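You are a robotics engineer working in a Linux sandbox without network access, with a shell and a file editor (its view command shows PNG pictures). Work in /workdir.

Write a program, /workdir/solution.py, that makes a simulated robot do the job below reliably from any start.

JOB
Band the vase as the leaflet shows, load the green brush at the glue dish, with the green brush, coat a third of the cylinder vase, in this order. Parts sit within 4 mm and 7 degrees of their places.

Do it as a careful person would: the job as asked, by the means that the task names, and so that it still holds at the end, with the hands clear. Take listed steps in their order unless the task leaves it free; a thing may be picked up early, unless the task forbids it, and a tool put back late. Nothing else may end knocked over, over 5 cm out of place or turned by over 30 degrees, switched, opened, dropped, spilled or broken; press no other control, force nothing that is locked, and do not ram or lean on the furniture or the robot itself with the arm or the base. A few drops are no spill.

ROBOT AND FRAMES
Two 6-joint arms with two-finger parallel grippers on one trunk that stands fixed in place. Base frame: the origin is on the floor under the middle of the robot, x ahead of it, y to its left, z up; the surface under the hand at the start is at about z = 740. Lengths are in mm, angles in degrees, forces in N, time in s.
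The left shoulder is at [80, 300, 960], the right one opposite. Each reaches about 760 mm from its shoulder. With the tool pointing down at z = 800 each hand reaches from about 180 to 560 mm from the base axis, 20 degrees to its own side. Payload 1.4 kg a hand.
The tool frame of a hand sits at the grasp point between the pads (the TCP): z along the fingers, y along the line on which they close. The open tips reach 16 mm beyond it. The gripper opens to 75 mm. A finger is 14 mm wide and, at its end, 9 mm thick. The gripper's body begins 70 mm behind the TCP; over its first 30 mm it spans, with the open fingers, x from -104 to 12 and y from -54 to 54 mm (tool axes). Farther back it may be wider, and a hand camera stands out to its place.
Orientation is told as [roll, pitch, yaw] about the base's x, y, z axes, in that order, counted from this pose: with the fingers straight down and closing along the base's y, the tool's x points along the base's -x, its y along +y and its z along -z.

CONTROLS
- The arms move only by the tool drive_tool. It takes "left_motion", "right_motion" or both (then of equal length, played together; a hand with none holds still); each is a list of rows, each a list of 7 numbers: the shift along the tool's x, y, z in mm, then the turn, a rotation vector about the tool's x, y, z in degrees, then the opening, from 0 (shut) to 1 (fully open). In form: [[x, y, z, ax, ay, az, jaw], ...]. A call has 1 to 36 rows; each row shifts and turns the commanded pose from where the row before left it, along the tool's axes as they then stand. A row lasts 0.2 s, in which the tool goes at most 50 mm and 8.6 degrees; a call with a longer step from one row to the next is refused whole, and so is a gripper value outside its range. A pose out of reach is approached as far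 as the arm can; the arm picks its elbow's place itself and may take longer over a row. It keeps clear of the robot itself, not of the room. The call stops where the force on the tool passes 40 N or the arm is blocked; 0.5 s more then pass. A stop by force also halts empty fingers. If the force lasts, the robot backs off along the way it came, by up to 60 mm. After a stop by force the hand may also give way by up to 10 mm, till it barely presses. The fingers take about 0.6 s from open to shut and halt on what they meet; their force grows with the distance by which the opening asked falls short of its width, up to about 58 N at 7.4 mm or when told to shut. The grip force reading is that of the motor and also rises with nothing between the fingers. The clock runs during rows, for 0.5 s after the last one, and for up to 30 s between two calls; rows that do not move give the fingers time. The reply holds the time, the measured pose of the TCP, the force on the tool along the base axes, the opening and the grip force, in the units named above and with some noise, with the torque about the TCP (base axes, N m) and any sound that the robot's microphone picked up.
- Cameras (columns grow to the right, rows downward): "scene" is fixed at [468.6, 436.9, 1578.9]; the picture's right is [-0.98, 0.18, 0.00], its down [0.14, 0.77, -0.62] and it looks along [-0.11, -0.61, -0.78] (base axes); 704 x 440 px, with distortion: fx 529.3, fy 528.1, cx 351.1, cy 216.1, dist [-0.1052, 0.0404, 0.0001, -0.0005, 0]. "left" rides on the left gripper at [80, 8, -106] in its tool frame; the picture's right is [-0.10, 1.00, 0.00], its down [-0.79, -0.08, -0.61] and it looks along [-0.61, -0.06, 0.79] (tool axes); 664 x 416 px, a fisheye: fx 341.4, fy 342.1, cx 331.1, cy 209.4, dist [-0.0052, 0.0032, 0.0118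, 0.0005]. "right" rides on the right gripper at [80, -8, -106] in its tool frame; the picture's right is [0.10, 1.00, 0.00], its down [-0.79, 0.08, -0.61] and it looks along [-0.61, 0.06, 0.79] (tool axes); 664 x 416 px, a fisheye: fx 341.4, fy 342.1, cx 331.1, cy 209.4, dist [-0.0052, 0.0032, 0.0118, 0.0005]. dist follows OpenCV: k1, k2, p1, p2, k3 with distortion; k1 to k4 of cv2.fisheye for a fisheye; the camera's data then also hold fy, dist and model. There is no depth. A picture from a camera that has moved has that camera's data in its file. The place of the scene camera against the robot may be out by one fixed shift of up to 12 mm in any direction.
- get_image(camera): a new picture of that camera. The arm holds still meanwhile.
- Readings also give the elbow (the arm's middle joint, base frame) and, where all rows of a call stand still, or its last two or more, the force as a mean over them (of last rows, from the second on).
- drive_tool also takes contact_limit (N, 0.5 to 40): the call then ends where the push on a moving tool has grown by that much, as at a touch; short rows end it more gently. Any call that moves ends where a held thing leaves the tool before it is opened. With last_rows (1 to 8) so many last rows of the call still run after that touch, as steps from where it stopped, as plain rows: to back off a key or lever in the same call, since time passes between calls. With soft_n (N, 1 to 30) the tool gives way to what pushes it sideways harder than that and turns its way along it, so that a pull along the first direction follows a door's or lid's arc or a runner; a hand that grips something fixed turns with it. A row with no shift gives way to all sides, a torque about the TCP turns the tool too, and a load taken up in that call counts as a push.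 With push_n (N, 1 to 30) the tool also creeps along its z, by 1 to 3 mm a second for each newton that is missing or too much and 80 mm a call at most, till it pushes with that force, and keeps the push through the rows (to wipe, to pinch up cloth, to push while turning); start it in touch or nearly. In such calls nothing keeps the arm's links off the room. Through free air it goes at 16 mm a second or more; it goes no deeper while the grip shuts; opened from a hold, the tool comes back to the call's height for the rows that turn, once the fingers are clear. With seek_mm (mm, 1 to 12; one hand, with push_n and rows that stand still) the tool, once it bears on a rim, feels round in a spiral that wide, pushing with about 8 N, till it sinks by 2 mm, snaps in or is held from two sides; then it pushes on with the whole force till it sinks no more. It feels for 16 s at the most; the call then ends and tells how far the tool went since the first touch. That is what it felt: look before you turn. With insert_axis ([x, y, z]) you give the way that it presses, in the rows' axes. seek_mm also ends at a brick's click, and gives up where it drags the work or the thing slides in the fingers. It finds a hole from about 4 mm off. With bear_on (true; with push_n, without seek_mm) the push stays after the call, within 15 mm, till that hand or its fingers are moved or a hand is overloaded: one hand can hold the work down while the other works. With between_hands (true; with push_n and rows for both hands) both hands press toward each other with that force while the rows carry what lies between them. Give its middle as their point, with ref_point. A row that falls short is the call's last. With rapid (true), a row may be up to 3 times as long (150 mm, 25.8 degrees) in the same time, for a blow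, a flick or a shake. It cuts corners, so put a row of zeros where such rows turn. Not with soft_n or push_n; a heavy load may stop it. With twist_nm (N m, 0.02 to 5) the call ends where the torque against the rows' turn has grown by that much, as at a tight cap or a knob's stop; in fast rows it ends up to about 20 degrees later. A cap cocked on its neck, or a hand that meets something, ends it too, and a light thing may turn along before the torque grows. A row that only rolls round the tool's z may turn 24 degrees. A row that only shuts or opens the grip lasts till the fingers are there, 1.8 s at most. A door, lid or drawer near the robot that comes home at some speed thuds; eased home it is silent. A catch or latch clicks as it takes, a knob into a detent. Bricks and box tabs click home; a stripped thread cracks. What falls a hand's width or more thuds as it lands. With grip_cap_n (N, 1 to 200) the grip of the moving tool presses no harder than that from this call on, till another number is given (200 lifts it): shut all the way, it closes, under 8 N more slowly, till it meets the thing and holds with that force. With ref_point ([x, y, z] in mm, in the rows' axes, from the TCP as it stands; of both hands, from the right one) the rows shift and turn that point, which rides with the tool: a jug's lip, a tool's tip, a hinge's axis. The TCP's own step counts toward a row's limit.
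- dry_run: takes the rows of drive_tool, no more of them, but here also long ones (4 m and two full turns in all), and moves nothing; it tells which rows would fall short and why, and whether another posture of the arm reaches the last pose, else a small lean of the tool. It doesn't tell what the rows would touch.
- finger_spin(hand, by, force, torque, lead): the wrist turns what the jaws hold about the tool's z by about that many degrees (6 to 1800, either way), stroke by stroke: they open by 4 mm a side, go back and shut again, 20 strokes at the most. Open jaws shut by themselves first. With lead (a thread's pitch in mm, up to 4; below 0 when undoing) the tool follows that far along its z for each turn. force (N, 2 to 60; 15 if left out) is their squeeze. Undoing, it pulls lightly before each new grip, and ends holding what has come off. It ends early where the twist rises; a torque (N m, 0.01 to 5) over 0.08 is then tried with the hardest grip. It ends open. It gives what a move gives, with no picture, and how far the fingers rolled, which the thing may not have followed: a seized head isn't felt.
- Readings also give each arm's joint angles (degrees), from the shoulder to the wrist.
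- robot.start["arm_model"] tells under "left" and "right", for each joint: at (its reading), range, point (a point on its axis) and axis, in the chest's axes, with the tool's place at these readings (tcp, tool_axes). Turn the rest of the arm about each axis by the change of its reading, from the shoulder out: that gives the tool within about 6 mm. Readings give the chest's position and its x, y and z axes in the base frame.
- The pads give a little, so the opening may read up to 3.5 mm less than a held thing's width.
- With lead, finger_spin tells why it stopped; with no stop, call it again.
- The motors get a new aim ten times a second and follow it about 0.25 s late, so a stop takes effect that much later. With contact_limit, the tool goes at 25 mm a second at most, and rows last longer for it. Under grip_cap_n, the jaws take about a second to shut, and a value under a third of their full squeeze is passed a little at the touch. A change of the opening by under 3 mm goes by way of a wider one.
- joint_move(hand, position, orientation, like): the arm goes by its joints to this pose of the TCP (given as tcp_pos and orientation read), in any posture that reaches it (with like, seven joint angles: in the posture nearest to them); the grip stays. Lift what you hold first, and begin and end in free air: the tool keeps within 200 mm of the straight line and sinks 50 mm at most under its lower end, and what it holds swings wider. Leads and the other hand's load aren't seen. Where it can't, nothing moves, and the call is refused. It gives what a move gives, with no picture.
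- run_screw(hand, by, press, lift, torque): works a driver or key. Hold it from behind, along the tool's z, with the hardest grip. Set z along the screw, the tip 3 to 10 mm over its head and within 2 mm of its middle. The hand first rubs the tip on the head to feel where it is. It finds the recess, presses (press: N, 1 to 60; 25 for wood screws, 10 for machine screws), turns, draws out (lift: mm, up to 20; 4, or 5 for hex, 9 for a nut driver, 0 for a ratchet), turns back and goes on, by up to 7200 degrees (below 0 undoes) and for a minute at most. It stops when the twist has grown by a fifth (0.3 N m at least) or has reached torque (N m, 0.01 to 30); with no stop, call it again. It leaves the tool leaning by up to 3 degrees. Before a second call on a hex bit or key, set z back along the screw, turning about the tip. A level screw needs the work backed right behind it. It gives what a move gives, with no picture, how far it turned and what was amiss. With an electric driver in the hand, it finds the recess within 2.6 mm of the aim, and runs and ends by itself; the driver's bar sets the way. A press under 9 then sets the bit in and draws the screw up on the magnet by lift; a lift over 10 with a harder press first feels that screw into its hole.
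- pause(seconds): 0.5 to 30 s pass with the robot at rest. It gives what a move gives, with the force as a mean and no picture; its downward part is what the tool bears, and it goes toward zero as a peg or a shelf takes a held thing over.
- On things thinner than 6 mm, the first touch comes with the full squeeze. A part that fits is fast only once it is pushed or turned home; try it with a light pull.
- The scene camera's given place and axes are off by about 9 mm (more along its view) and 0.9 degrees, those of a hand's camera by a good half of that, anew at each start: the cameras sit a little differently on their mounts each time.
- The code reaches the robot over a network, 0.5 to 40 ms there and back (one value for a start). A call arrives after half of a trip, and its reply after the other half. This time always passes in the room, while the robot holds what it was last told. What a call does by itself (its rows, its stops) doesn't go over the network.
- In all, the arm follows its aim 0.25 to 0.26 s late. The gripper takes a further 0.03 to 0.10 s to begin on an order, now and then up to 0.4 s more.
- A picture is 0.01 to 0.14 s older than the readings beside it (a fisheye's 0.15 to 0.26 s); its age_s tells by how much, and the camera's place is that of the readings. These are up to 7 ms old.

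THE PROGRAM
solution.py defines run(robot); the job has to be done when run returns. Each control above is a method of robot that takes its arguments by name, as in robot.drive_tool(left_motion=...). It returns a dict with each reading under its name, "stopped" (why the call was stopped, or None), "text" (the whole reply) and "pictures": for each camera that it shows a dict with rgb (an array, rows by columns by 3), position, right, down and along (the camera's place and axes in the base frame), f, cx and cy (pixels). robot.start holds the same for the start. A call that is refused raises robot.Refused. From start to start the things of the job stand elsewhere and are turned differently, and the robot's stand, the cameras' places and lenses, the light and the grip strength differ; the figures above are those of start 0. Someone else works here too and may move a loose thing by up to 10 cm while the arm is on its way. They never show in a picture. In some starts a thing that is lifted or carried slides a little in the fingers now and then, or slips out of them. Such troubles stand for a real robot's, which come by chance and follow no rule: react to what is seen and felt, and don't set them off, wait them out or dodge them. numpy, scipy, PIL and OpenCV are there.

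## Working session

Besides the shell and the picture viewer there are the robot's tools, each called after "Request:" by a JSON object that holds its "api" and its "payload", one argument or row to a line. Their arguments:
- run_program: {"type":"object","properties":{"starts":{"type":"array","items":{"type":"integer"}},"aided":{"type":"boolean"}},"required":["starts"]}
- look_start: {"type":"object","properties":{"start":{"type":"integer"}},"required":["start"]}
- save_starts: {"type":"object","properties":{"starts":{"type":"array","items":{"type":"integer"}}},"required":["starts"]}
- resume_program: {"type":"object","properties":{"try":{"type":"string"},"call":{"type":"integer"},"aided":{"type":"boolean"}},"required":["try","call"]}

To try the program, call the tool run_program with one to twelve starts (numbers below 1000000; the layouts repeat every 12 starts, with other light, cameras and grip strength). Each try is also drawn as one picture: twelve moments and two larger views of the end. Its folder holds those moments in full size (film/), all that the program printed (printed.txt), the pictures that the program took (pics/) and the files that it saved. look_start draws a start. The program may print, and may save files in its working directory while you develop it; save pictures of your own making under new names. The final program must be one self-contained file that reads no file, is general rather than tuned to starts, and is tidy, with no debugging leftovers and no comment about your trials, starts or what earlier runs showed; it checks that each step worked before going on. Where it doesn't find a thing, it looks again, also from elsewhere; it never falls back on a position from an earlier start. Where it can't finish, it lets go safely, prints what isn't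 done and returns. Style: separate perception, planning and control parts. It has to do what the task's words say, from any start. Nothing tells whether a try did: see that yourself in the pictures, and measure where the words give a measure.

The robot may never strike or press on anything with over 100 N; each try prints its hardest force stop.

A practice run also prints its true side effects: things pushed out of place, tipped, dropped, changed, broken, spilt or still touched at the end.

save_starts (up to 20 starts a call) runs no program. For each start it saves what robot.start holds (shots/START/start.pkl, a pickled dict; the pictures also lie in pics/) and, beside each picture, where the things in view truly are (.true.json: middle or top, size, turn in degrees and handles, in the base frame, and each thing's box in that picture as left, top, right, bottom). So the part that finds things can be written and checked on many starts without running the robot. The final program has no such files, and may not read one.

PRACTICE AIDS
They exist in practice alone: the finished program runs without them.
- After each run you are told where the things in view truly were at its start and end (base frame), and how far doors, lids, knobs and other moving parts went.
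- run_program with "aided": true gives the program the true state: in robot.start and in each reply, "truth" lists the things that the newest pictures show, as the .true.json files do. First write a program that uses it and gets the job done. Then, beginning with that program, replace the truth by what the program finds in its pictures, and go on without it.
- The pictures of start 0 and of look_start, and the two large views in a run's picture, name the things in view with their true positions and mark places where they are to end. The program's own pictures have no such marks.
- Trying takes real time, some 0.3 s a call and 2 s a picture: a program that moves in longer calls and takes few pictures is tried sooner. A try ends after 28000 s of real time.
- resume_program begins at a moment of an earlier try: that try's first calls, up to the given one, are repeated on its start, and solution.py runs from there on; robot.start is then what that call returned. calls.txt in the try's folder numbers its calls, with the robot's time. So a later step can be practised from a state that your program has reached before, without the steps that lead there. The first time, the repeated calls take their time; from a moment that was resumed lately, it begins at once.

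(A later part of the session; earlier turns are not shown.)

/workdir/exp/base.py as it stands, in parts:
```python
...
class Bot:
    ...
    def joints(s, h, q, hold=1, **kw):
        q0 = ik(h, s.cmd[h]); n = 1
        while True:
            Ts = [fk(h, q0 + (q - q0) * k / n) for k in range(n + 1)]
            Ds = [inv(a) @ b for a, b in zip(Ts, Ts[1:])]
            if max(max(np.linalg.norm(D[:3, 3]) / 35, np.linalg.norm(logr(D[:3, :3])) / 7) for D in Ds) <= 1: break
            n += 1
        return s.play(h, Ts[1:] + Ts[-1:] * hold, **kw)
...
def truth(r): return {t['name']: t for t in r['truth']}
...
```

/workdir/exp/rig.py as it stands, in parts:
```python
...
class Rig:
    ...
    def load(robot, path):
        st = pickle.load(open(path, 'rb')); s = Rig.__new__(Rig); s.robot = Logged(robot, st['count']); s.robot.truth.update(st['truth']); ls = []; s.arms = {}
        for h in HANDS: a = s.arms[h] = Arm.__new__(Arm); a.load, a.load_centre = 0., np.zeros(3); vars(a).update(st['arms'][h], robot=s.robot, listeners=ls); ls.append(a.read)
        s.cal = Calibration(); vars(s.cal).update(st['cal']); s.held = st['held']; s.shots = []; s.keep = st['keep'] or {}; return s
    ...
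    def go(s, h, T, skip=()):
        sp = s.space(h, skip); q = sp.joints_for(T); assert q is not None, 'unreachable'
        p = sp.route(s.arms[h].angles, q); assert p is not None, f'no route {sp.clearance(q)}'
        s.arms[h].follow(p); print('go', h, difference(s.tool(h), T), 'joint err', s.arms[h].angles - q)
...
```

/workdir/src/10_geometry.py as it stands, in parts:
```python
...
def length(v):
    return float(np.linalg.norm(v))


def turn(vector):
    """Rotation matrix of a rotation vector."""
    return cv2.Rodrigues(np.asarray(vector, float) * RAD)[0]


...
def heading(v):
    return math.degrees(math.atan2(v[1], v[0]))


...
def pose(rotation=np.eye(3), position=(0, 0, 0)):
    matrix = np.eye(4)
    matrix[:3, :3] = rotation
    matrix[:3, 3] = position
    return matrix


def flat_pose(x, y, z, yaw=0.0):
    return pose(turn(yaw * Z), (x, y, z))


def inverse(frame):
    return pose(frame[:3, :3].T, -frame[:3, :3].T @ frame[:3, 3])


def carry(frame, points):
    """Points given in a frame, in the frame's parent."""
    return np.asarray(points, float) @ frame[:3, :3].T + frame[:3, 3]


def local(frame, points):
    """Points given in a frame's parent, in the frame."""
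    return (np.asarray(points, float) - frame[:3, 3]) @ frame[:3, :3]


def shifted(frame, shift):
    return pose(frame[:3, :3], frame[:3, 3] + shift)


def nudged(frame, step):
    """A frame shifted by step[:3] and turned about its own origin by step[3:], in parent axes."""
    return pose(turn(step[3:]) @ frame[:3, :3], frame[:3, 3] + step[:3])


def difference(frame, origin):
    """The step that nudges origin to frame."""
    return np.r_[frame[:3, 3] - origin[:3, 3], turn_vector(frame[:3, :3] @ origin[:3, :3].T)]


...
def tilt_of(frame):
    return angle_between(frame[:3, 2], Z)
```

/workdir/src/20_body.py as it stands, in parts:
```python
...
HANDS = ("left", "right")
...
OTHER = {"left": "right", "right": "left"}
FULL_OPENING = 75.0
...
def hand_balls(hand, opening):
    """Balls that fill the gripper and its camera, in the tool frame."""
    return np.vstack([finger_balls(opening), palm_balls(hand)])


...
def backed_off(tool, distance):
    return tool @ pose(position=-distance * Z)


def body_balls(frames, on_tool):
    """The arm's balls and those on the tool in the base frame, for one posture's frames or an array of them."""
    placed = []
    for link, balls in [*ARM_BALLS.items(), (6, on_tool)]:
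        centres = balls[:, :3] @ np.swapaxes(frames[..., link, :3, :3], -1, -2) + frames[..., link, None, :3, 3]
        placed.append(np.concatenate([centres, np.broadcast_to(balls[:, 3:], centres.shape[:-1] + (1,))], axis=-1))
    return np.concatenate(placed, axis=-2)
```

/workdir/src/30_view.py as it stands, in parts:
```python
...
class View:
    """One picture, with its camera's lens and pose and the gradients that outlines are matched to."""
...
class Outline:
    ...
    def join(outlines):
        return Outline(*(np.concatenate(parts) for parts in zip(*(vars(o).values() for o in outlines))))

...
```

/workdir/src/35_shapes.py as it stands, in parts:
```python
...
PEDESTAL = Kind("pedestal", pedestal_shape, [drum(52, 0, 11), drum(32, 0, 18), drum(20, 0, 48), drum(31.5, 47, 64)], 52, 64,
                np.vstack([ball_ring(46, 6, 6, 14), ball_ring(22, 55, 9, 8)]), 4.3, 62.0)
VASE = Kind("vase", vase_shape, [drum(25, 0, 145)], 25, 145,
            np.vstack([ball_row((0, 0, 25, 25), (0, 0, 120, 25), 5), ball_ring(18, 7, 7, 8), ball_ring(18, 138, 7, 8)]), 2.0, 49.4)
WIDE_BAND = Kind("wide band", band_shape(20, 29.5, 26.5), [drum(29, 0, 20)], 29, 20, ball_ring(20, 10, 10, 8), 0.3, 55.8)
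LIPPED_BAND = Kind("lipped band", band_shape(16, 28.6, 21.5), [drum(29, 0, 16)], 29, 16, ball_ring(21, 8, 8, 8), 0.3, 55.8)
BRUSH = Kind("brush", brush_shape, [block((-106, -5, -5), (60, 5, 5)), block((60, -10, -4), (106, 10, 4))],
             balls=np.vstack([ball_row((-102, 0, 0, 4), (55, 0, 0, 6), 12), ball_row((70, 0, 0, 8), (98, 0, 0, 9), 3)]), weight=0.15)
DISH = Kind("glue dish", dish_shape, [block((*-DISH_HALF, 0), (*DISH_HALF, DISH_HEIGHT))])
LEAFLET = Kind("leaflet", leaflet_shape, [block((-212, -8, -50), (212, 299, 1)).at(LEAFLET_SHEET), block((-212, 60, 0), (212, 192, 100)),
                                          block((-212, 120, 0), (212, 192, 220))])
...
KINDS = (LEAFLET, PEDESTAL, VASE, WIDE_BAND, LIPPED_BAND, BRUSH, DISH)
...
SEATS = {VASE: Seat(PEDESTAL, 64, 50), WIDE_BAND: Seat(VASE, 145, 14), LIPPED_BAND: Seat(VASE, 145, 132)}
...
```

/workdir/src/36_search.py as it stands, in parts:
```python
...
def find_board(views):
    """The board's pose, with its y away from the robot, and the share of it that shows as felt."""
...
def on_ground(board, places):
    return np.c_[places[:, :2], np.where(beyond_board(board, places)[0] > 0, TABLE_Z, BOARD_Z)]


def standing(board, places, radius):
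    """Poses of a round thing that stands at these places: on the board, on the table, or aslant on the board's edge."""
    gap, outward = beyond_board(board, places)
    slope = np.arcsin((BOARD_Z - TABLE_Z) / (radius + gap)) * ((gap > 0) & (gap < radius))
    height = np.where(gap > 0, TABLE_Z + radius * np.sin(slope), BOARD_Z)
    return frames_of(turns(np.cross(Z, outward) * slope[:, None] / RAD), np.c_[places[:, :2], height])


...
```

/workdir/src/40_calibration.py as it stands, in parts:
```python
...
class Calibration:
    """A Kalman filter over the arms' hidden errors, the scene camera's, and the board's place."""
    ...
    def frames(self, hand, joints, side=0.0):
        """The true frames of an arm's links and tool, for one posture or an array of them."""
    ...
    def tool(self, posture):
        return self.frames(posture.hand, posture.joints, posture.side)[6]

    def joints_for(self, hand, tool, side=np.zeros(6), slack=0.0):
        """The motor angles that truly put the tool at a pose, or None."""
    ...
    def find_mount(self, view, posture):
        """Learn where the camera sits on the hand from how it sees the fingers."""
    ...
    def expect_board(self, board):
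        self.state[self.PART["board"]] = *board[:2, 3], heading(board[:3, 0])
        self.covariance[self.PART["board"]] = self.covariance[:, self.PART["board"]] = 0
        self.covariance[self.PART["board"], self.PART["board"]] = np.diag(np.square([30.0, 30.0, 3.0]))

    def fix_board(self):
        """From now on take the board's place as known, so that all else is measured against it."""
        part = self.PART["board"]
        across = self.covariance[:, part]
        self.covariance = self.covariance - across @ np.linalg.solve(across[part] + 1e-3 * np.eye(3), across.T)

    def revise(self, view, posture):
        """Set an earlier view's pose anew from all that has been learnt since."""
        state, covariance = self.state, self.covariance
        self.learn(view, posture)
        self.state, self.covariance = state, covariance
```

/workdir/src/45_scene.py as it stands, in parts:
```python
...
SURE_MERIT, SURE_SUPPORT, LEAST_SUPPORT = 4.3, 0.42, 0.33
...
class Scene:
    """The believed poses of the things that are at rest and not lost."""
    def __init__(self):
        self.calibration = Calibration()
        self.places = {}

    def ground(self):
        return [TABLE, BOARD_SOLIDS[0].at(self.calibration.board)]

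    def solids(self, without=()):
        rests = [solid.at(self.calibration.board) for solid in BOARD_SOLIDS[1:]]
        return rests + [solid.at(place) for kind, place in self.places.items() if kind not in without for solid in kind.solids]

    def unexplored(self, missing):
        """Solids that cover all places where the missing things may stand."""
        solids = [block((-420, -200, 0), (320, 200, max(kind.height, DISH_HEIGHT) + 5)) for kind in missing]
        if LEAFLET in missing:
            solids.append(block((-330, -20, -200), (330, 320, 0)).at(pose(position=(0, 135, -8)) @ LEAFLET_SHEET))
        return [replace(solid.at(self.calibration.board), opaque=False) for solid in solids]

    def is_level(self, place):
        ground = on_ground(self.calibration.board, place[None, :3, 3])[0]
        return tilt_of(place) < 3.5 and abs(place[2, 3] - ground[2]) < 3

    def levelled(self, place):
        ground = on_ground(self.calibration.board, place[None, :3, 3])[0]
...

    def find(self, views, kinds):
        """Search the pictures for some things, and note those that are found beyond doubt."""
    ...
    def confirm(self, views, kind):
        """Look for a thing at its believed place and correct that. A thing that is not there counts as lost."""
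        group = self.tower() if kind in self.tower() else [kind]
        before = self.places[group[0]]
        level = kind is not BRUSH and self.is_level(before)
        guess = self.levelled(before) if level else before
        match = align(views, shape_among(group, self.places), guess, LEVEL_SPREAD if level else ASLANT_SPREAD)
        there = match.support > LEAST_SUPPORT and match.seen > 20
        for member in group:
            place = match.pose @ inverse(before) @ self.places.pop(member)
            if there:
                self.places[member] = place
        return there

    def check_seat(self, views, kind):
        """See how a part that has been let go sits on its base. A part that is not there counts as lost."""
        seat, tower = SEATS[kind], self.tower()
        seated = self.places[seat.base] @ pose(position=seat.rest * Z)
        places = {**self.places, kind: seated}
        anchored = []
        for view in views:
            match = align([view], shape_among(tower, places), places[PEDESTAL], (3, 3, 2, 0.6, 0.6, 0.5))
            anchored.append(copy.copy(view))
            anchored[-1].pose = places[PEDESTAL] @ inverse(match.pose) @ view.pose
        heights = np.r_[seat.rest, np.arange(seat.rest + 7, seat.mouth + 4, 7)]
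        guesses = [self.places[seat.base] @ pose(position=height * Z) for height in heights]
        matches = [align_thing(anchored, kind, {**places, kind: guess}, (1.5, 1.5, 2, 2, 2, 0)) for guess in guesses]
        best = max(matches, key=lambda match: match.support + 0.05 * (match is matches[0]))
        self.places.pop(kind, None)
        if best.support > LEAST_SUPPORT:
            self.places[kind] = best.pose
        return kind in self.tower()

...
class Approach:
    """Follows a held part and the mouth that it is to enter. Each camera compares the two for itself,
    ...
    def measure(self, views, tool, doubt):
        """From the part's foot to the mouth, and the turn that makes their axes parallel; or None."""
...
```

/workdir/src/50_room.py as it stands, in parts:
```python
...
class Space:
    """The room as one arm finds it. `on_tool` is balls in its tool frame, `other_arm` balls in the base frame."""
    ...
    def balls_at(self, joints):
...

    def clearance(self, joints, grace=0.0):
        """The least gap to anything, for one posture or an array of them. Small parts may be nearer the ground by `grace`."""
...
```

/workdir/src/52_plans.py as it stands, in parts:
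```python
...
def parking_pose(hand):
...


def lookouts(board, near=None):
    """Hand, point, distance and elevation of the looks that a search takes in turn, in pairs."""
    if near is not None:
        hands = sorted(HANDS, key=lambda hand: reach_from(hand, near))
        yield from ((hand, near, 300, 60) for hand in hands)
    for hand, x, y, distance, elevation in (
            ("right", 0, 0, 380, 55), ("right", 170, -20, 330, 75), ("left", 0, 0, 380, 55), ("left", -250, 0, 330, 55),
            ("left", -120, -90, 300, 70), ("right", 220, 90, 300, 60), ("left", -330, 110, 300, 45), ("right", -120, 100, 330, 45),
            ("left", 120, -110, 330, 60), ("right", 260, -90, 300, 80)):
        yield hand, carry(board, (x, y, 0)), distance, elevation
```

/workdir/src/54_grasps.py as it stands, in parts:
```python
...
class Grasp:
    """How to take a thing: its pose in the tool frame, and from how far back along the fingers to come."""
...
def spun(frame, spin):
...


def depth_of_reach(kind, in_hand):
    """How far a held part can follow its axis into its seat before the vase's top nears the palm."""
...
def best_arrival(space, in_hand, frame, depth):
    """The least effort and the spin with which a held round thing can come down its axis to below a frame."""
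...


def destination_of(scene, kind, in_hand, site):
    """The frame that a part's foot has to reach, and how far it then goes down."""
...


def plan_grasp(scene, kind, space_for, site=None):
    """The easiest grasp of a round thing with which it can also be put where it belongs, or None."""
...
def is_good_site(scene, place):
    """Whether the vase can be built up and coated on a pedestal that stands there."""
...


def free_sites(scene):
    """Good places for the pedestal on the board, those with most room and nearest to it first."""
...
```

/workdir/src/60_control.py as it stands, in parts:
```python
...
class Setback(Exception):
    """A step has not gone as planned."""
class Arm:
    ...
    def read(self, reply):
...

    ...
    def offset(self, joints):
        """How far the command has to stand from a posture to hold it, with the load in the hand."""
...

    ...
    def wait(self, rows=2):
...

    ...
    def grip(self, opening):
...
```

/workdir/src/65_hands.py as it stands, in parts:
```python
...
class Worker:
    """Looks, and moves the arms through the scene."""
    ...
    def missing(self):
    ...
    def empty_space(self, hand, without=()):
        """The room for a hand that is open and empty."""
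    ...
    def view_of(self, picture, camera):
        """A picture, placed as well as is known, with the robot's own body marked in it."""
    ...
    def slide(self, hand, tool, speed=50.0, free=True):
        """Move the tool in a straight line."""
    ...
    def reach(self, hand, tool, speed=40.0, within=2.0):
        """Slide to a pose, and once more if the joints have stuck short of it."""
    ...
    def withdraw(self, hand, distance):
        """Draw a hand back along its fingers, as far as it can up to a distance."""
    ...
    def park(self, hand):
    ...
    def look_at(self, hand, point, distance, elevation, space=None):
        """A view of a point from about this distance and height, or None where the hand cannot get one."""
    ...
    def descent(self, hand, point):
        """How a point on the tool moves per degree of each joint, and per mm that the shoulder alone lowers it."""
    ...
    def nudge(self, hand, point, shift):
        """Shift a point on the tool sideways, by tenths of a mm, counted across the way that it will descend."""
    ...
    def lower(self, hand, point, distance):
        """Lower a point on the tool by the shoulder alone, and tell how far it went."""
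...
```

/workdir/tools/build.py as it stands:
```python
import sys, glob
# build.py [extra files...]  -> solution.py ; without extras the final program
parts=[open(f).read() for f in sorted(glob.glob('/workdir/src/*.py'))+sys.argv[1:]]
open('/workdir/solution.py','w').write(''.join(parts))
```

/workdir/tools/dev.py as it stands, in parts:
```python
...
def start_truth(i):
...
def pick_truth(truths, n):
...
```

```bash
cd /workdir && cat exp/rig.py exp/g1.py exp/t1.py exp/e10.py
```

```text
import pickle, os, time
np.set_printoptions(precision=2, suppress=True, linewidth=200)
class Logged:
    def __init__(s, robot, count=0): s.robot = robot; s.start = robot.start; s.Refused = robot.Refused; s.count = count; s.log = []; s.truth = {}; s.take(robot.start)
    def take(s, r):
        for t in r.get('truth', []): s.truth[t['name']] = t
    def __getattr__(s, name):
        def call(**kw):
            r = getattr(s.robot, name)(**kw); s.count += 1; s.take(r)
            s.log.append((s.count, name, kw, {k: v for k, v in r.items() if k != 'pictures'}))
            if r.get('stopped'): print('   STOP', s.count, r['stopped'])
            return r
        return call
class Rig:
    def __init__(s, robot):
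        s.robot = Logged(robot); ls = []; s.arms = {h: Arm(s.robot, h, ls) for h in HANDS}; s.cal = Calibration(); s.shots = []; s.keep = {}
        B = s.robot.truth['vase project board']; s.cal.state[54:] = B['centre'][:2] + [B['yaw']]; s.cal.covariance[54:, 54:] = np.eye(3) * .1
        for h in HANDS: s.cal.find_mount(View(robot.start['pictures'][h]), s.arms[h].posture)
        s.held = {h: np.zeros((0, 4)) for h in HANDS}
    def save(s, name=None):
        pickle.dump((s.shots, s.robot.log, s.cal.__dict__), open('shots.pkl', 'wb'))
        st = dict(cal=s.cal.__dict__, held=s.held, truth=s.robot.truth, count=s.robot.count, keep=getattr(s, 'keep', {}), arms={h: {k: v for k, v in vars(a).items() if k not in ('robot', 'listeners')} for h, a in s.arms.items()})
        pickle.dump(st, open(f'state_{s.robot.count}.pkl', 'wb')); print('saved', name, s.robot.count)
    @staticmethod
    def load(robot, path):
        st = pickle.load(open(path, 'rb')); s = Rig.__new__(Rig); s.robot = Logged(robot, st['count']); s.robot.truth.update(st['truth']); ls = []; s.arms = {}
        for h in HANDS: a = s.arms[h] = Arm.__new__(Arm); a.load, a.load_centre = 0., np.zeros(3); vars(a).update(st['arms'][h], robot=s.robot, listeners=ls); ls.append(a.read)
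        s.cal = Calibration(); vars(s.cal).update(st['cal']); s.held = st['held']; s.shots = []; s.keep = st['keep'] or {}; return s
    def thing(s, n):
        t = next(t for k, t in s.robot.truth.items() if n in k.split()[-1] or k.startswith(n) and n != 'vase'); return flat_pose(*t['centre'], t['yaw']), np.array(t['size'])
    def solids(s, skip=()):
        out = [TABLE, block((-200, -110, -8), (200, 110, 0)).at(s.cal.board)]
        for n in ('pedestal', 'vase', 'wide', 'lipped', 'brush', 'dish'):
            if n in skip: continue
            F, size = s.thing(n); out += [drum(52, -32, -20).at(F), drum(32, -32, 32).at(F)] if n == 'pedestal' else [Solid(F, size / 2, n not in ('brush', 'dish'))]
        F = s.thing('leaflet')[0] if 'vase leaflet' in s.robot.truth else s.cal.board @ pose(position=(0, 246, 124))
        out.append(Solid(F @ pose(turn(54 * X)) @ pose(position=-100 * Z), np.array([210, 165, 100.])))
        return out
    def space(s, h, skip=()):
        o = s.arms[OTHER[h]]; other = body_balls(s.cal.frames(o.hand, o.joints), np.vstack([hand_balls(o.hand, o.opening), s.held[o.hand]]))
        return Space(s.cal, h, np.vstack([hand_balls(h, s.arms[h].opening), s.held[h]]), s.solids(skip), other)
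    def tool(s, h): return s.cal.tool(s.arms[h].posture)
    def go(s, h, T, skip=()):
        sp = s.space(h, skip); q = sp.joints_for(T); assert q is not None, 'unreachable'
        p = sp.route(s.arms[h].angles, q); assert p is not None, f'no route {sp.clearance(q)}'
        s.arms[h].follow(p); print('go', h, difference(s.tool(h), T), 'joint err', s.arms[h].angles - q)
    def slide(s, h, T, speed=50, **kw):
        p = s.space(h).line(s.arms[h].angles, T, 3); assert p is not None, 'no line'
        ok = s.arms[h].follow(p, speed, **kw); print('slide', h, difference(s.tool(h), T), 'joint err', s.arms[h].angles - p[-1], 'F', s.arms[h].force); return ok
    def look(s, c, label=''):
        r = s.robot.get_image(camera=c); v = View(r['pictures'][c]); P = None if c == 'scene' else s.arms[c].posture
        if P:
            v.pose = s.cal.camera(v, P)[0]
            for hull in gripper_hulls(c, P.opening): v.hide(carry(s.tool(c), hull))
        ok = s.cal.learn(v, P)
        s.shots.append(dict(n=s.robot.count, cam=c, label=label, pose=v.pose, ok=ok, postures={h: vars(a.posture) for h, a in s.arms.items()}, tools={h: s.tool(h) for h in HANDS}, mount=dict(s.cal.mount), truth=r.get('truth'))); print('look', s.robot.count, c, label, ok)
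        return v
    def survey(s, h):
        B = s.cal.board[:3, 3]; n = 0
        for off, yaw, tilt in (((-50, 40, 250), -10, 22), ((-60, 90, 200), -60, 5)):
            for k in range(12):
                T = pose(tool_rotation(heading(B - [60, 300 * SIDE[h], 0]) + yaw * SIDE[h], tilt + k), B + np.multiply(np.add(off, [-10 * k, 15 * k, 0]), [1, SIDE[h], 1])); sp = s.space(h); q = sp.joints_for(T)
                if q is not None and sp.clearance(q) > 20: break
            s.go(h, T); s.look(h, 'survey')
    def park(s, h): s.go(h, pose(tool_rotation(0), (275, 320 * SIDE[h], 985)))
def run(robot):
    g = Rig(robot); g.cal = Calibration()
    try:
        for h in HANDS: g.cal.find_mount(View(robot.start['pictures'][h]), g.arms[h].posture)
        v = View(robot.start['pictures']['scene']); b, sc = find_board([v]); g.cal.state[54:] = b[0, 3], b[1, 3], heading(b[:3, 0]); g.cal.covariance[54:, 54:] = np.diag([30., 30, 3]) ** 2; print(sc, g.cal.learn(v, None))
        real = g.solids
        def unknown(skip=()):
            return [TABLE, replace(block((-420, -200, 0), (320, 200, 150)).at(g.cal.board), opaque=False), Solid(g.cal.board @ pose(position=(0, 225, 124)) @ pose(turn(54 * X)) @ pose(position=-100 * Z), np.array([330, 190, 100.]), opaque=False)]
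        def view(h, p, d, e, b=None, label=''):
            t = time.process_time(); sp = g.space(h)
            for q in itertools.islice(viewpoints(sp, p, d, e, b), 4):
                path = sp.route(g.arms[h].angles, q); path is None and print('no route', q, sp.clearance(q), sp.clearance(g.arms[h].angles))
                if path is not None: break
            else: print('no view', label); return
            print('plan', round(time.process_time() - t, 1), q, 'dist', round(length((sp.tool_at(q) @ g.cal.mount[h])[:3, 3] - p)))
            g.arms[h].follow(path); g.look(h, label)
        g.solids = unknown
        for h in HANDS: g.slide(h, pose(tool_rotation(0), (275, 320 * SIDE[h], 985)), 200)
        view('right', carry(g.cal.board, (0, 0, 0)), 380, 55, label='survey'); view('right', carry(g.cal.board, (170, -20, 0)), 330, 75, label='survey'); g.park('right')
        view('left', carry(g.cal.board, (0, 0, 0)), 380, 55, label='survey'); view('left', carry(g.cal.board, (-250, 0, 0)), 330, 55, label='survey'); g.park('left'); g.look('scene', 'survey')
        print('board', g.cal.state[54:], g.robot.truth['vase project board']['centre'], g.robot.truth['vase project board']['yaw'])
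        g.solids = real
        for h, names in (('right', ('lipped', 'wide', 'brush', 'pedestal', 'vase')), ('left', ('vase', 'dish'))):
            for n in names:
                F, size = g.thing(n); view(h, F[:3, 3], 230 if n in ('vase', 'dish', 'brush') else 190, 30 if n == 'vase' else 45, label=n)
            if h == 'right': g.park(h)
    finally:
        g.save('end')
exec(open('/workdir/tools/dev.py').read())
KINDS = dict(leaflet=LEAFLET, pedestal=PEDESTAL, vase=VASE, wide=WIDE_BAND, lipped=LIPPED_BAND, brush=BRUSH, dish=DISH)
for i in map(int, sys.argv[1].split(',')):
    vs, C = load_run(f'/workdir/runs/021_start{i}', lambda s: s['label'] == 'survey'); leaflet = None; row = []
    for v in vs:
        st = C.state, C.covariance; C.learn(v, None if v.cam == 'scene' else Posture(**v.shot['postures'][v.cam])); C.state, C.covariance = st
    for n, kind in KINDS.items():
        if len(sys.argv) > 2 and n not in sys.argv[2] + 'leaflet': continue
        t = time.time(); frames, spread = likely_poses(vs, kind, C.board, leaflet, AREA_LOW, AREA_HIGH); ms = search(vs, kind, frames, spread)
        F, tilt = true_pose(vs[-1], n)
        if n == 'vase' and tilt > 20: ms = search(vs, kind, toppled(C.board, leaflet, level_grid(AREA_LOW, AREA_HIGH, 10, 740).reshape(-1, 3)), (4, 4, 4, 4, 4, 4))
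        if n == 'leaflet': leaflet = ms[0].pose; F = F @ pose(position=(0, -94, -133))
        if n == 'dish': F[2, 3] = 740
        e = [length(kind.middle(m.pose) - F[:3, 3]) for m in ms]; other = next((k for k in range(len(ms)) if length(kind.middle(ms[k].pose) - kind.middle(ms[0].pose)) > 20), None)
        row.append(f'{n[:4]} e{e[0]:.0f} s{ms[0].support:.2f} m{merit(ms[0]):.1f}' + (f'/{merit(ms[other]):.1f}' if other else '') + (f' t{tilt_of(ms[0].pose):.0f}/{tilt}' if kind.radius else f' y{wrap(heading(ms[0].pose[:3, 0]) - heading(F[:3, 0])):.0f}') + f' {time.time() - t:.0f}s')
    print(i, ' | '.join(row), flush=True)
def grasp_for(g, h, centre, tilt, dyaw=0):
    return pose(tool_rotation(heading(centre - [60, 300 * SIDE[h], 0]) + dyaw, tilt), centre)
def exact(g, h, T, n=2, speed=30):
    for _ in range(n):
        if length(difference(g.tool(h), T)[:3]) < 1.2: break
        g.slide(h, T, speed)
def tell(g, name):
    t = next(t for k, t in g.robot.truth.items() if name in k and 'board' not in k and 'leaflet' not in k); print('     ', t['name'], t['centre'], t['tilt'], t['foot_top_z']); return t
def pick(g, h, name, height, tilt, dyaw=0):
    F, size = g.thing(name); c = F[:3, 3] + (height - size[2] / 2) * Z; sp = g.space(h, [name]); sp.solids = sp.solids[2:]
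    def score(d):
        G = grasp_for(g, h, c, tilt, d); qs = [sp.joints_for(G), sp.joints_for(shifted(G, 55 * Z) @ pose(position=-15 * Z))]
        return -99 if any(q is None for q in qs) else min(sp.clearance(np.array(qs)).min(), 20) - abs(d) / 20
    dyaw = max(range(-90, 91, 10), key=score); print('dyaw', dyaw, score(dyaw)); G = grasp_for(g, h, c, tilt, dyaw)
    g.go(h, shifted(G, 55 * Z) @ pose(position=-15 * Z), [name]); g.look(h, 'above ' + name)
    F, size = g.thing(name); c = F[:3, 3] + (height - size[2] / 2) * Z; G = grasp_for(g, h, c, tilt, dyaw)
    sp = g.space(h, [name]); print('clearance', sp.clearance(sp.joints_for(G)))
    g.slide(h, G, 60); g.arms[h].grip(0, 200); print('opening', g.arms[h].opening)
    g.slide(h, shifted(g.tool(h), 30 * Z), 50); g.look(h, 'holding ' + name); tell(g, name)
    F, size = g.thing(name); H = inverse(g.tool(h)) @ shifted(F, -size[2] / 2 * Z)
    n = max(int(size[2] / 25), 1); g.held[h] = np.c_[carry(H, np.linspace(25, size[2] - 20, n)[:, None] * Z if n > 1 else [[0, 0, 25]]), np.full(n, size[0] / 2)]
    return H
def carried(g, h, H, foot, tilt_vec=np.zeros(3)):
    T = g.tool(h); P = T @ H; dy = heading(foot - [60, 300 * SIDE[h], 0]) - heading(T[:3, 1]) + 90
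    up = turn(turn_between(P[:3, 2], Z))
    return pose(turn(tilt_vec) @ turn(dy * Z) @ up @ P[:3, :3], foot) @ inverse(H)
def watch(g, h, point, az, dist=270, elev=15):
    best = None
    for tilt in (10, 20, 30, 40, 50):
        for d in (0, 15, -15, 30, -30):
            R = tool_rotation(az + d, tilt); m = g.cal.mount[h]; eye = point - dist * (direction(az + d) * math.cos(elev * RAD) - Z * math.sin(elev * RAD))
            T = pose(R, eye - R @ m[:3, 3]); sp = g.space(h); q = sp.joints_for(T)
            if q is None or sp.clearance(q) < 20: continue
            p = local(T @ m, point); cost = abs(math.degrees(math.atan2(p[1], p[2])) + 14) + abs(d) / 3
            if best is None or cost < best[0]: best = cost, T
    print('watch', best[0]); g.go(h, best[1])
def servo(g, h, name, target):
    a = g.arms[h]
    for k in range(4):
        t = tell(g, name); e = target[:2] - t['centre'][:2]; goal = g.tool(h)[:3, 3][:2] + e
        if length(e) < 0.9: break
        for n in range(6):
            e = goal - g.tool(h)[:3, 3][:2]
            if length(e) < 0.4: break
            fr = g.cal.frames(h, a.joints, a.side); J = joint_jacobian(fr, fr[6][:3, 3])[:2, 3:5]; d = np.zeros(6); d[3:5] = np.linalg.solve(J, e); d = np.clip(d, -.4, .4) * (np.abs(d) > 0.06)
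            q = a.joints; a.pulse(d); print('   pulse', e, d[3:5], a.joints - q)
        g.look(h, 'servo ' + name)
def lower(g, h, dz, speed=15):
    a = g.arms[h]; fr = g.cal.frames(h, a.joints, a.side); d = dz / joint_jacobian(fr, fr[6][:3, 3])[2, 1]; T = g.tool(h)
    n = max(int(abs(dz) / speed / .2), 2); start = a.joints[1] + a.offset(a.joints)[1] + np.sign(d) * a.friction(a.joints)[1]; cmds = []
    for k in list(np.linspace(0, 1, n + 1)) + [1]: c = a.command.copy(); c[1] = start + d * k; cmds.append(c)
    c = c.copy(); c[1] -= np.sign(d) * .7 * a.friction(a.joints)[1]; a.play(cmds + [c] * 3); a.side[1] = np.sign(d); print('lower', dz, difference(g.tool(h), T), a.force)
def ring(g, h, name, H, depth):
    F, _ = g.thing('vase'); mouth = F[:3, 3] + 72.5 * Z; u = unit((mouth - [60, 300 * SIDE[h], 0]) * [1, 1, 0])
    g.slide(h, carried(g, h, H, mouth + 9 * Z), 40); g.look(h, 'hover ' + name); g.look('left', 'hover ' + name); g.save('hover ' + name)
    servo(g, h, name, mouth); g.look('left', 'aligned ' + name); t = tell(g, name)
    lower(g, h, mouth[2] - 9 - t['centre'][2] + t['size'][2] / 2); g.look(h, 'in ' + name); g.look('left', 'in ' + name); t = tell(g, name); tell(g, 'vase')
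    assert t['centre'][2] - t['size'][2] / 2 < mouth[2] - 4, 'not in'
    g.slide(h, shifted(g.tool(h), -(depth - 9) * Z), 30, learn=False); g.look(h, 'home ' + name); tell(g, name); tell(g, 'vase')
    g.arms[h].grip(75); g.held[h] = np.zeros((0, 4)); g.look(h, 'released ' + name); tell(g, name); tell(g, 'vase')
    g.slide(h, shifted(g.tool(h) @ pose(position=-65 * Z), -25 * u), 80); g.look(h, 'left ' + name); g.look('left', 'left ' + name); tell(g, name); tell(g, 'vase'); g.save('done ' + name)
def run(robot):
    g = Rig.load(robot, '/workdir/runs/015_start9/state_51.pkl'); h = 'right'
    try:
        t = tell(g, 'wide'); T = g.tool(h); u = unit((T[:3, 3] - [60, -300, 0]) * [1, 1, 0]); H = inverse(T) @ pose(turn(np.cross(Z, u) * 8.5), t['centre']) @ pose(position=-10 * Z)
        g.survey('left'); F, _ = g.thing('vase'); watch(g, 'left', F[:3, 3] + 72 * Z, -55)
        ring(g, h, 'wide', H, 75)
        H = pick(g, h, 'lipped', 19, 30, -30); F, _ = g.thing('vase'); g.go(h, carried(g, h, H, F[:3, 3] + 100 * Z), ['lipped'])
        ring(g, h, 'lipped', H, 15)
        g.look('scene')
    finally:
        g.save('end')
```

View /workdir/start0/pics/000_scene.png

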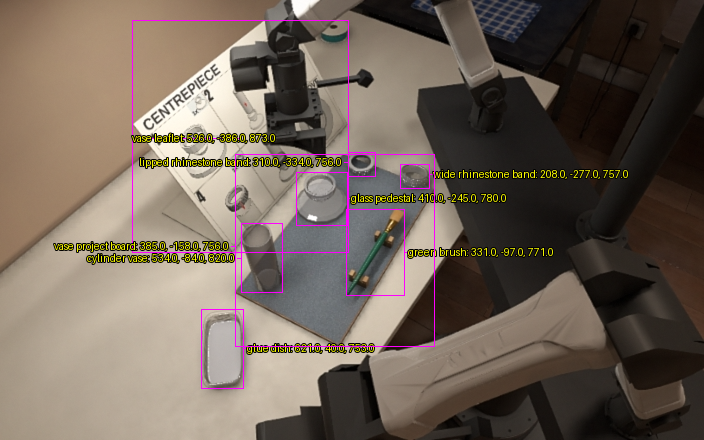

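```bash
cd /workdir && python - <<'EOF'
import re
p='src/52_plans.py'; s=open(p).read()
i=s.index('def lookouts')
s=s[:i]+'''def lookouts(board, near=None):
    """The rounds of a search, each a list of looks: hand, point, distance and elevation."""
    rounds = [(("right", 0, 0, 380, 55), ("right", 170, -20, 330, 75), ("left", 0, 0, 380, 55), ("left", -250, 0, 330, 55)),
              (("left", -120, -90, 300, 70), ("left", -330, 110, 300, 45), ("right", 220, 90, 300, 60)),
              (("right", -120, 100, 330, 45), ("right", 260, -90, 300, 80), ("left", 120, -110, 330, 60))]
    if near is not None:
        yield [(hand, near, 320, 55) for hand in HANDS]
    for looks in rounds:
        yield [(hand, carry(board, (x, y, 0)), distance, elevation) for hand, x, y, distance, elevation in looks]


'''
open(p,'w').write(s)
EOF
cat > src/70_assembly.py <<'EOF'

# ======================================================================================
# The job: finding the things and putting the vase together
# ======================================================================================

LIFT = 35.0
LAST_GAP, FIRST_DEPTH = 10.0, 9.0


class Builder(Worker):
    """Finds things, takes them and seats them."""

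    def begin(self):
        """Learn how the cameras sit, clear the view and find the board."""
        pictures = self.robot.start["pictures"]
        for hand, arm in self.arms.items():
            self.calibration.find_mount(View(pictures[hand]), arm.posture)
        views = [self.view_of(pictures["scene"], "scene")]
        for hand in HANDS:
            self.slide(hand, parking_pose(hand), 200)
        for camera in ("scene", *HANDS):
            board, share = find_board(views)
            self.calibration.expect_board(board)
            if share > 0.3 and self.calibration.learn(views[-1], views[-1].posture):
                return
            views.append(self.look(camera, learn=False))
        raise Setback("the board is not to be seen")

    def locate(self):
        """Look around, round by round, until no thing is missing."""
        views = []
        for looks in lookouts(self.calibration.board, self.scene.last_seen(self.missing())):
            for hand, point, distance, elevation in looks:
                self.park(OTHER[hand])
                views.append(self.look_at(hand, point, distance, elevation))
            self.park(hand)
            views = [view for view in views if view is not None] + [self.look("scene")]
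            self.calibration.fix_board()
            for view in views:
                self.calibration.revise(view, view.posture)
            self.scene.find(views, self.missing())
            if not self.missing():
                return
        raise Setback("the " + " and the ".join(kind.name for kind in self.missing()) + " cannot be found")

    def confirm(self, views, kind):
        if not self.scene.confirm(views, kind):
            raise Setback(f"the {kind.name} is not where it was")

    def take(self, kind, grasp, **options):
        """Come up to a thing, looking on the way, grip it, lift it and see how it sits in the fingers."""
        hand, arm = grasp.hand, self.arms[grasp.hand]
        def aim():
            return self.scene.places[kind] @ inverse(grasp.in_hand)
        self.park(OTHER[hand])
        arm.grip(grasp.opening)
        self.go(hand, backed_off(aim(), grasp.stand_off))
        self.confirm([self.look(hand)], kind)
        self.slide(hand, backed_off(aim(), 0.55 * grasp.stand_off), 60)
        self.confirm([self.look(hand)], kind)
        self.reach(hand, aim())
        arm.grip(0)
        place = self.scene.lift(kind)
        if abs(arm.opening - kind.grip_width) > 3.5:
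            raise Setback(f"the fingers have not closed on the {kind.name}")
        arm.held, arm.in_hand = kind, inverse(self.tool(hand)) @ place
        arm.in_hand[:3, 3] -= Y * (local(self.tool(hand), place[:3, 3]) - grasp.in_hand[:3, 3])
        self.slide(hand, shifted(self.tool(hand), LIFT * Z), free=False)
        self.check_grip(hand, **options)

    def check_grip(self, hand, **options):
        arm = self.arms[hand]
        in_hand = self.scene.in_hand([self.look(hand, learn=False)], arm.held, self.tool(hand), arm.in_hand, **options)
        if in_hand is None:
            raise Setback(f"the {arm.held.name} does not sit in the fingers as it should")
        arm.in_hand = in_hand

    def release(self, hand, opening=FULL_OPENING):
        """Open the fingers, and believe the thing to stay where it is."""
        arm = self.arms[hand]
        self.scene.places[arm.held] = self.tool(hand) @ arm.in_hand
        arm.held = arm.in_hand = None
        arm.grip(opening)

    def holder_of(self, kind, site=None):
        """The hand that holds a round thing, which is taken first if need be."""
        for hand, arm in self.arms.items():
            if arm.held is kind:
                return hand
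        for hand in HANDS:
            self.park(hand)
        grasp = plan_grasp(self.scene, kind, self.empty_space, site)
        if grasp is None:
            raise Setback(f"no hand can take the {kind.name}")
        self.take(kind, grasp)
        return grasp.hand

    def set_down(self, hand, site):
        """Stand a round thing on a level place."""
        arm = self.arms[hand]
        kind = arm.held
        effort, spin = best_arrival(self.empty_space(hand), arm.in_hand, site, 0)
        if effort == math.inf:
            raise Setback(f"the {kind.name} cannot be set down there")
        self.go(hand, shifted(spun(site, spin), HOVER * Z) @ inverse(arm.in_hand))
        self.check_grip(hand)
        self.slide(hand, shifted(spun(site, spin), -4 * Z) @ inverse(arm.in_hand), 25, free=False)
        self.release(hand)
        self.scene.places[kind] = self.scene.levelled(self.scene.places[kind])
        self.withdraw(hand, 80)
        self.confirm([self.look(hand)], kind)

    def move_pedestal(self):
        for site in free_sites(self.scene)[:1]:
            return self.set_down(self.holder_of(PEDESTAL, site), site)
        raise Setback("there is no room to build the vase")

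    def watch(self, hand, point, tools):
        """Have a hand look at a point from the side, out of the way of some poses of the other hand."""
        space, other = self.space(hand), self.space(OTHER[hand])
        busy = [other.balls_at(joints) for joints in map(other.joints_for, tools) if joints is not None]
        view = self.look_at(hand, point, 230, 20, replace(space, other_arm=np.vstack(busy)))
        if view is None:
            raise Setback(f"the {hand} hand finds no place to watch from")
        return view

    def line_up(self, hand, approach):
        """Bring a held part square over its seat. Gives its foot and the gap that is left."""
        doubt = 4.0
        for _ in range(8):
            measured = approach.measure({camera: self.look(camera, learn=False) for camera in HANDS}, self.tool(hand), doubt)
            if measured is None:
                raise Setback(f"the {approach.kind.name} and its seat are not both to be seen")
            (offset, lean), doubt = measured, 2.0
            self.arms[hand].in_hand = approach.seen[hand][0]
            part = self.tool(hand) @ self.arms[hand].in_hand
            foot, gap = part[:3, 3], -offset[2]
            downward = self.descent(hand, foot)[1]
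            miss = offset - gap * downward
            if length(lean) > 2.0 or length(miss) > 4.0 or not 4 < gap < 18:
                self.slide(hand, nudged(part, np.r_[offset - LAST_GAP * downward, lean]) @ inverse(part) @ self.tool(hand), 25)
            elif length(miss) > 0.6:
                self.nudge(hand, foot, miss)
            else:
                break
        return foot, gap

    def seat(self, kind):
        """Put a part on its base, under the eyes of both hands."""
        hand, seat = self.holder_of(kind), SEATS[kind]
        arm, watcher = self.arms[hand], OTHER[hand]
        mouth, depth = destination_of(self.scene, kind, arm.in_hand, None)
        effort, spin = best_arrival(self.empty_space(hand, [VASE]), arm.in_hand, mouth, depth)
        if effort == math.inf:
            raise Setback(f"the {kind.name} cannot be brought to its seat")
        def tool_at(height):
            return spun(self.scene.places[seat.base], spin) @ pose(position=(seat.mouth + height) * Z) @ inverse(arm.in_hand)
        busy = [tool_at(HOVER), tool_at(-depth), backed_off(tool_at(-depth), 80)]
        self.confirm([self.watch(watcher, mouth[:3, 3], busy)], seat.base)
        self.go(hand, tool_at(HOVER))
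        self.check_grip(hand)
        approach = Approach(self.scene, kind, arm.in_hand)
        for _ in range(4):
            foot, gap = self.line_up(hand, approach)
            travel = self.lower(hand, foot, gap + FIRST_DEPTH)
            if travel > gap + 4:
                break
            self.lower(hand, foot - travel * Z, -LAST_GAP)
        else:
            raise Setback(f"the {kind.name} does not go into its seat")
        home = depth + (2 if depth >= seat.mouth - seat.rest else 0)
        self.slide(hand, shifted(self.tool(hand), (travel - gap - home) * mouth[:3, 2]), 30, free=False)
        self.release(hand)
        self.withdraw(hand, 85)
        self.inspect_seat(kind, [self.look(hand)], watcher)

    def inspect_seat(self, kind, views, watcher):
        seat = SEATS[kind]
        view = self.look_at(watcher, carry(self.scene.places[seat.base], (seat.rest + 15) * Z), 240, 25)
        if not self.scene.check_seat(views + [view] * (view is not None), kind):
            raise Setback(f"the {kind.name} does not sit in its place")


EOF
cat > src/90_run.py <<'EOF'
# ======================================================================================
# The job: its steps in their order
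# ======================================================================================

MOST_SETBACKS = 12


class Job(Builder):
    def steps(self):
        """Each step's name, whether it is done, and what does it."""
        scene = self.scene
        yield "find the things", not self.missing(), self.locate
        tower = scene.tower()
        yield "stand the pedestal within reach", VASE in tower or PEDESTAL in tower and is_good_site(scene, scene.places[PEDESTAL]), self.move_pedestal
        for kind in SEATS:
            yield f"seat the {kind.name}", kind in tower, lambda kind=kind: self.seat(kind)

    def recover(self):
        """After a setback: note what has left the fingers, and get the hands clear."""
        for hand, arm in self.arms.items():
            arm.wait()
            if arm.held is not None and abs(arm.opening - arm.held.grip_width) > 4.5:
                self.scene.lose(arm.held, self.tool(hand) @ arm.in_hand)
                arm.held = arm.in_hand = None
            if arm.held is None:
                arm.grip(FULL_OPENING)
                if self.space(hand).clearance(arm.joints) < 20:
                    self.withdraw(hand, 80)

    def work(self):
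        setbacks = 0
        while setbacks < MOST_SETBACKS:
            name, action = next(((name, action) for name, done, action in self.steps() if not done), (None, None))
            if action is None:
                break
            try:
                action()
            except Setback as setback:
                setbacks += 1
                print(f"Setback in '{name}': {setback}.")
                self.recover()
        for hand in HANDS:
            self.park(hand)


def run(robot):
    job = Job(robot)
    job.begin()
    job.work()
EOF
python - <<'EOF'
p='/workdir/src/45_scene.py'; s=open(p).read()
s=s.replace('''        self.places = {}

    def ground''','''        self.places = {}
        self.traces = {}

    def lose(self, kind, place):
        self.places.pop(kind, None)
        self.traces[kind] = place

    def lift(self, kind):
        """Note that a thing is no longer at rest, and give where it was."""
        self.lose(kind, self.places[kind])
        return self.traces[kind]

    def last_seen(self, kinds):
        """The place on the ground near which one of these things was last seen, or None."""
        for kind in kinds:
            if kind in self.traces:
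                return on_ground(self.calibration.board, self.traces[kind][None, :3, 3])[0]
        return None

    def ground''')
s=s.replace('''            place = match.pose @ inverse(before) @ self.places.pop(member)
            if there:
                self.places[member] = place
''','''            place = self.lift(member)
            if there:
                self.places[member] = match.pose @ inverse(before) @ place
''')
s=s.replace('''        self.places.pop(kind, None)
        if best.support > LEAST_SUPPORT:''','''        self.lose(kind, seated)
        if best.support > LEAST_SUPPORT:''')
open(p,'w').write(s)
EOF
cat > exp/debug.py <<'EOF'


# ---------------------------------------------------------------- debugging harness
import pickle, copyreg, os, time, functools, traceback
np.set_printoptions(precision=2, suppress=True, linewidth=220)
RESUME = None
class _P(pickle.Pickler):
    def persistent_id(s, o):
        if isinstance(o, Kind): return 'K' + o.name
        if isinstance(o, Logged): return 'robot'
def dump(o, f):
    with open(f, 'wb') as h: _P(h).dump(o)
class Logged:
    def __init__(s, robot): s.robot = robot; s.start = robot.start; s.Refused = robot.Refused; s.count = 0; s.t = 0; s.truth = {}; s.last = robot.start; s.pics = 0
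    def __getattr__(s, name):
        def call(**kw):
            r = getattr(s.robot, name)(**kw); s.count += 1; s.t = r.get('time_s', s.t); s.last = r
            for t in r.get('truth') or []: s.truth[t['name']] = t
            if r.get('stopped'): log('STOP', r['stopped'])
            if name == 'drive_tool' and any(w in r.get('text', '') for w in ('thud', 'sound', 'click')): log('SOUND', [l for l in r['text'].splitlines() if 'thud' in l or 'sound' in l])
            return r
        return call
R = None; DEPTH = [0]; SHOTS = []; LOG = open('log.txt', 'w')
def brief(v):
    if isinstance(v, Kind): return v.name
    if isinstance(v, Match): return f'M({brief(v.pose)} s{v.support:.2f} n{v.seen})'
    if isinstance(v, View): return f'V{getattr(v, "n", "")}'
    if isinstance(v, np.ndarray) and v.shape == (4, 4): return f'<{v[0,3]:.1f},{v[1,3]:.1f},{v[2,3]:.1f} t{min(tilt_of(v), 180 - tilt_of(v)):.1f} y{heading(v[:3,0]):.0f}>'
    if isinstance(v, np.ndarray): return str(v) if v.size <= 8 else f'arr{v.shape}'
    if isinstance(v, float): return f'{v:.2f}'
    if isinstance(v, (list, tuple)): return '(' + ' '.join(map(brief, v[:8])) + ')'
    if isinstance(v, dict): return '{' + ' '.join(f'{brief(k)}:{brief(x)}' for k, x in v.items()) + '}'
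    if isinstance(v, (str, int, bool, type(None), np.bool_)): return str(v)
    if isinstance(v, Grasp): return f'Grasp({v.hand} tilt{180 - tilt_of(v.in_hand):.0f} {v.in_hand[:3,3]} off{v.stand_off:.0f} open{v.opening:.0f})'
    return type(v).__name__
def log(*a): print(f'{R.count:4d} {R.t:6.1f} ' + ' ' * DEPTH[0] + ' '.join(map(brief, a)), file=LOG, flush=True)
def trace(owner, name, enter=False, after=None, args=True):
    f = getattr(owner, name) if not isinstance(owner, dict) else owner[name]
    @functools.wraps(f)
    def g(*a, **k):
        shown = [x for x in a if not isinstance(x, (Worker, Scene, Approach, Space))] if args else []
        if enter: log('>', name, *shown)
        DEPTH[0] += 1; t = time.process_time()
        try: r = f(*a, **k)
        finally: DEPTH[0] -= 1
        t = time.process_time() - t
        if not enter or r is not None: log(name, *([] if enter else shown), '=', r, *(after(*a) if after else []), *([f'cpu{t:.1f}'] if t > 1 and not enter else []))
        return r
    owner.__setitem__(name, g) if isinstance(owner, dict) else setattr(owner, name, g)
def truth_of(*names):
    return [f"{k.split()[0][:4]}:{t['centre']}t{t['tilt']}" for k, t in R.truth.items() if any(n in k for n in names)]
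_look = Worker.look
def look(self, camera, learn=True):
    v = _look(self, camera, learn); v.n = len(SHOTS)
    SHOTS.append(dict(n=R.count, cam=camera, pose=v.pose, postures={h: vars(a.posture) for h, a in self.arms.items()}, tools={h: self.tool(h) for h in HANDS}, truth=R.last.get('truth'), label='',
                      places={k.name: p for k, p in self.scene.places.items()}, held={h: (a.held.name, a.in_hand) for h, a in self.arms.items() if a.held}, board=self.calibration.board))
    log('look', camera, v, *(truth_of(*[a.held.name.split()[0] if a.held is not VASE else 'cylinder' for a in self.arms.values() if a.held], 'cylinder', 'pedestal') if R.truth and not learn else []))
    return v
Worker.look = look
_learn = Calibration.learn
def learn(self, view, posture, *a):
    ok = _learn(self, view, posture, *a)
    if not ok: log('  (board not matched)')
    return ok
Calibration.learn = learn
def install():
    for n in ('locate', 'take', 'seat', 'set_down', 'recover', 'line_up', 'watch', 'inspect_seat', 'withdraw', 'release', 'begin') + tuple(globals().get('MORE', ())):
        if hasattr(Job, n): trace(Job, n, enter=True)
    for n in ('go', 'slide'): trace(Worker, n, after=lambda s, h, T, *a: ['err', difference(s.tool(h), T), 'q', s.arms[h].joints.round()])
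    trace(Worker, 'nudge'); trace(Worker, 'lower'); trace(Arm, 'grip', after=lambda s, *a: [s.opening])
    trace(Scene, 'find', after=lambda s, *a: [s.places]); trace(Scene, 'check_seat', after=lambda s, v, k: [s.places.get(k)]); trace(Scene, 'in_hand'); trace(Approach, 'measure')
    trace(Scene, 'confirm', after=lambda s, v, k, *a: [s.places.get(k)]); trace(Calibration, 'find_mount', after=lambda s, *a: [s.mount_support], args=False)
    g = globals()
    for n in ('search', 'plan_grasp', 'best_arrival', 'find_board') + tuple(g.get('MORE_FUNCTIONS', ())):
        if n != 'best_arrival': trace(g, n, args=False)
    _align_thing = align_thing
    def at(views, kind, *a, **k):
        m = _align_thing(views, kind, *a, **k); log('.', views, kind, m); return m
    g['align_thing'] = at
    _steps = Job.steps
    def steps(self):
        save(self); dump(self, f'state_{R.count}.pkl'); log('== state saved')
        yield from _steps(self)
    Job.steps = steps
def save(job): pickle.dump((SHOTS, [], job.calibration.__dict__), open('shots.pkl', 'wb'))
def load_job(path):
    class U(pickle.Unpickler):
        def persistent_load(s, p): return R if p == 'robot' else next(k for k in KINDS if k.name == p[1:])
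        def find_class(s, m, n): return globals()[n] if n in globals() and isinstance(globals()[n], type) else super().find_class(m, n)
    return U(open(path, 'rb')).load()
import sys, types
_m = sys.modules.setdefault(Job.__module__, types.ModuleType(Job.__module__))
for _k, _v in list(globals().items()):
    if isinstance(_v, type) and _v.__module__ == Job.__module__: setattr(_m, _k, _v)
_print = print
def run(robot):
    global R, print
    R = Logged(robot); install()
    def print(*a, **k):
        if 'file' not in k: log('PRINT', *a)
        _print(*a, **k)
    job = None
    try:
        if RESUME:
            job = load_job(RESUME); R.count = int(RESUME.split('_')[-1][:-4])
        else:
            job = Job(R); job.begin()
        job.work()
    except Exception:
        log(traceback.format_exc()); _print(traceback.format_exc()[-700:])
    finally:
        if job: save(job); log('END', job.scene.places); _print('sim time', R.t, 'calls', R.count, 'pics', len(SHOTS), 'cpu', round(time.process_time()))
EOF
python tools/build.py exp/debug.py && cat > exp/p1.py <<'EOF'
# planners offline on true layouts
exec(open('/workdir/tools/dev.py').read())
def true_scene(i):
    th = start_truth(i); S = Scene(); B = pick_truth(th, 'board'); S.calibration.state[54:] = B['centre'][:2] + [B['yaw']]
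    for n, k in dict(leaflet=LEAFLET, pedestal=PEDESTAL, vase=VASE, wide=WIDE_BAND, lipped=LIPPED_BAND, brush=BRUSH, dish=DISH).items():
        t = pick_truth(th, n); F = flat_pose(*t['centre'], t['yaw'])
        if k is LEAFLET: F = F @ pose(position=(0, -94, -133))
        elif k is DISH: F[2, 3] = 740
        elif k is VASE and t['tilt'] > 20:
            F = pose(turn(np.cross(Z, S.places[LEAFLET][:3, 1]) * t['tilt']), t['centre']) @ pose(position=-72.5 * Z)
        elif k.radius: F = standing(S.calibration.board, F[None, :3, 3], k.radius)[0] if t['tilt'] > 3 else shifted(F, -k.height / 2 * Z)
        S.places[k] = F
    return S
def spacer(S):
    def f(hand, without=()):
        o = OTHER[hand]; q = S.calibration.joints_for(o, parking_pose(o))
        return Space(S.calibration, hand, hand_balls(hand, 75), S.ground(), S.solids(without), body_balls(S.calibration.frames(o, q), hand_balls(o, 75)))
    return f
def show(g): return None if g is None else f'{g.hand[0]} t{180 - tilt_of(g.in_hand):.0f}'
if __name__ == '__main__':
  for i in range(12):
    S = true_scene(i); f = spacer(S); out = []; t = time.time()
    if not is_good_site(S, S.places[PEDESTAL]):
        sites = free_sites(S); out.append(f'sites {len(sites)}')
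        if not sites: print(i, out); continue
        out.append(f'move {length(sites[0][:3,3]-S.places[PEDESTAL][:3,3]):.0f} {sites[0][:2,3]} ' + str(show(plan_grasp(S, PEDESTAL, f, sites[0])))); S.places[PEDESTAL] = sites[0]
    for k, seat in SEATS.items():
        g = plan_grasp(S, k, f); out.append(f'{k.name[:4]} {show(g)}' + (f' d{depth_of_reach(k, g.in_hand):.0f}' if g else '')); S.places[k] = S.places[seat.base] @ pose(position=seat.rest * Z)
    print(i, ' | '.join(out), f'{time.time() - t:.1f}s', flush=True)
EOF
python exp/p1.py
```

```text
0 vase r t25 d14 | wide None | lipp r t15 d13 7.2s
1 vase r t75 d14 | wide l t35 d83 | lipp r t25 d13 9.4sTraceback (most recent call last):
  File "/workdir/exp/p1.py", line 22, in <module>
    S = true_scene(i); f = spacer(S); out = []; t = time.time()
  File "/workdir/exp/p1.py", line 6, in true_scene
    t = pick_truth(th, n); F = flat_pose(*t['centre'], t['yaw'])
                                          ~^^^^^^^^^^
TypeError: 'NoneType' object is not subscriptable
```

```bash
cd /workdir && python - <<'EOF'
p='exp/p1.py'; s=open(p).read()
s=s.replace("th = start_truth(i); S","th = {t['name']: t for sh in pickle.load(open(f'/workdir/runs/021_start{36 + i}/shots.pkl', 'rb'))[0] for t in sh['truth'] or []}; S")
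open(p,'w').write(s)
EOF
python exp/p1.py
```

```text
0 vase r t25 d14 | wide None | lipp r t15 d13 7.1s
1 vase r t75 d14 | wide l t35 d83 | lipp r t25 d13 10.9s
2 sites 45 | move 55 [527.5  -67.17] r t35 | vase l t45 d14 | wide r t35 d83 | lipp r t35 d13 8.7s
3 vase r t25 d14 | wide l t35 d83 | lipp r t35 d13 10.9s
4 vase r t25 d14 | wide None | lipp None 6.7s
5 sites 51 | move 222 [428.74 -99.14] r t35 | vase r t25 d14 | wide l t45 d85 | lipp r t35 d13 17.9s
6 vase r t55 d14 | wide r t25 d77 | lipp r t25 d13 8.0s
7 vase r t35 d14 | wide r t25 d77 | lipp r t15 d13 11.1s
8 sites 37 | move 274 [ 478.94 -118.94] l t35 | vase r t25 d14 | wide r t25 d81 | lipp r t25 d13 12.9s
9 vase r t35 d14 | wide r t25 d77 | lipp r t25 d13 10.0s
10 sites 4 | move 251 [429.44 -38.04] l t25 | vase l t45 d14 | wide r t25 d77 | lipp r t35 d13 12.2s
11 vase None | wide l t35 d83 | lipp r t35 d13 7.8s
```

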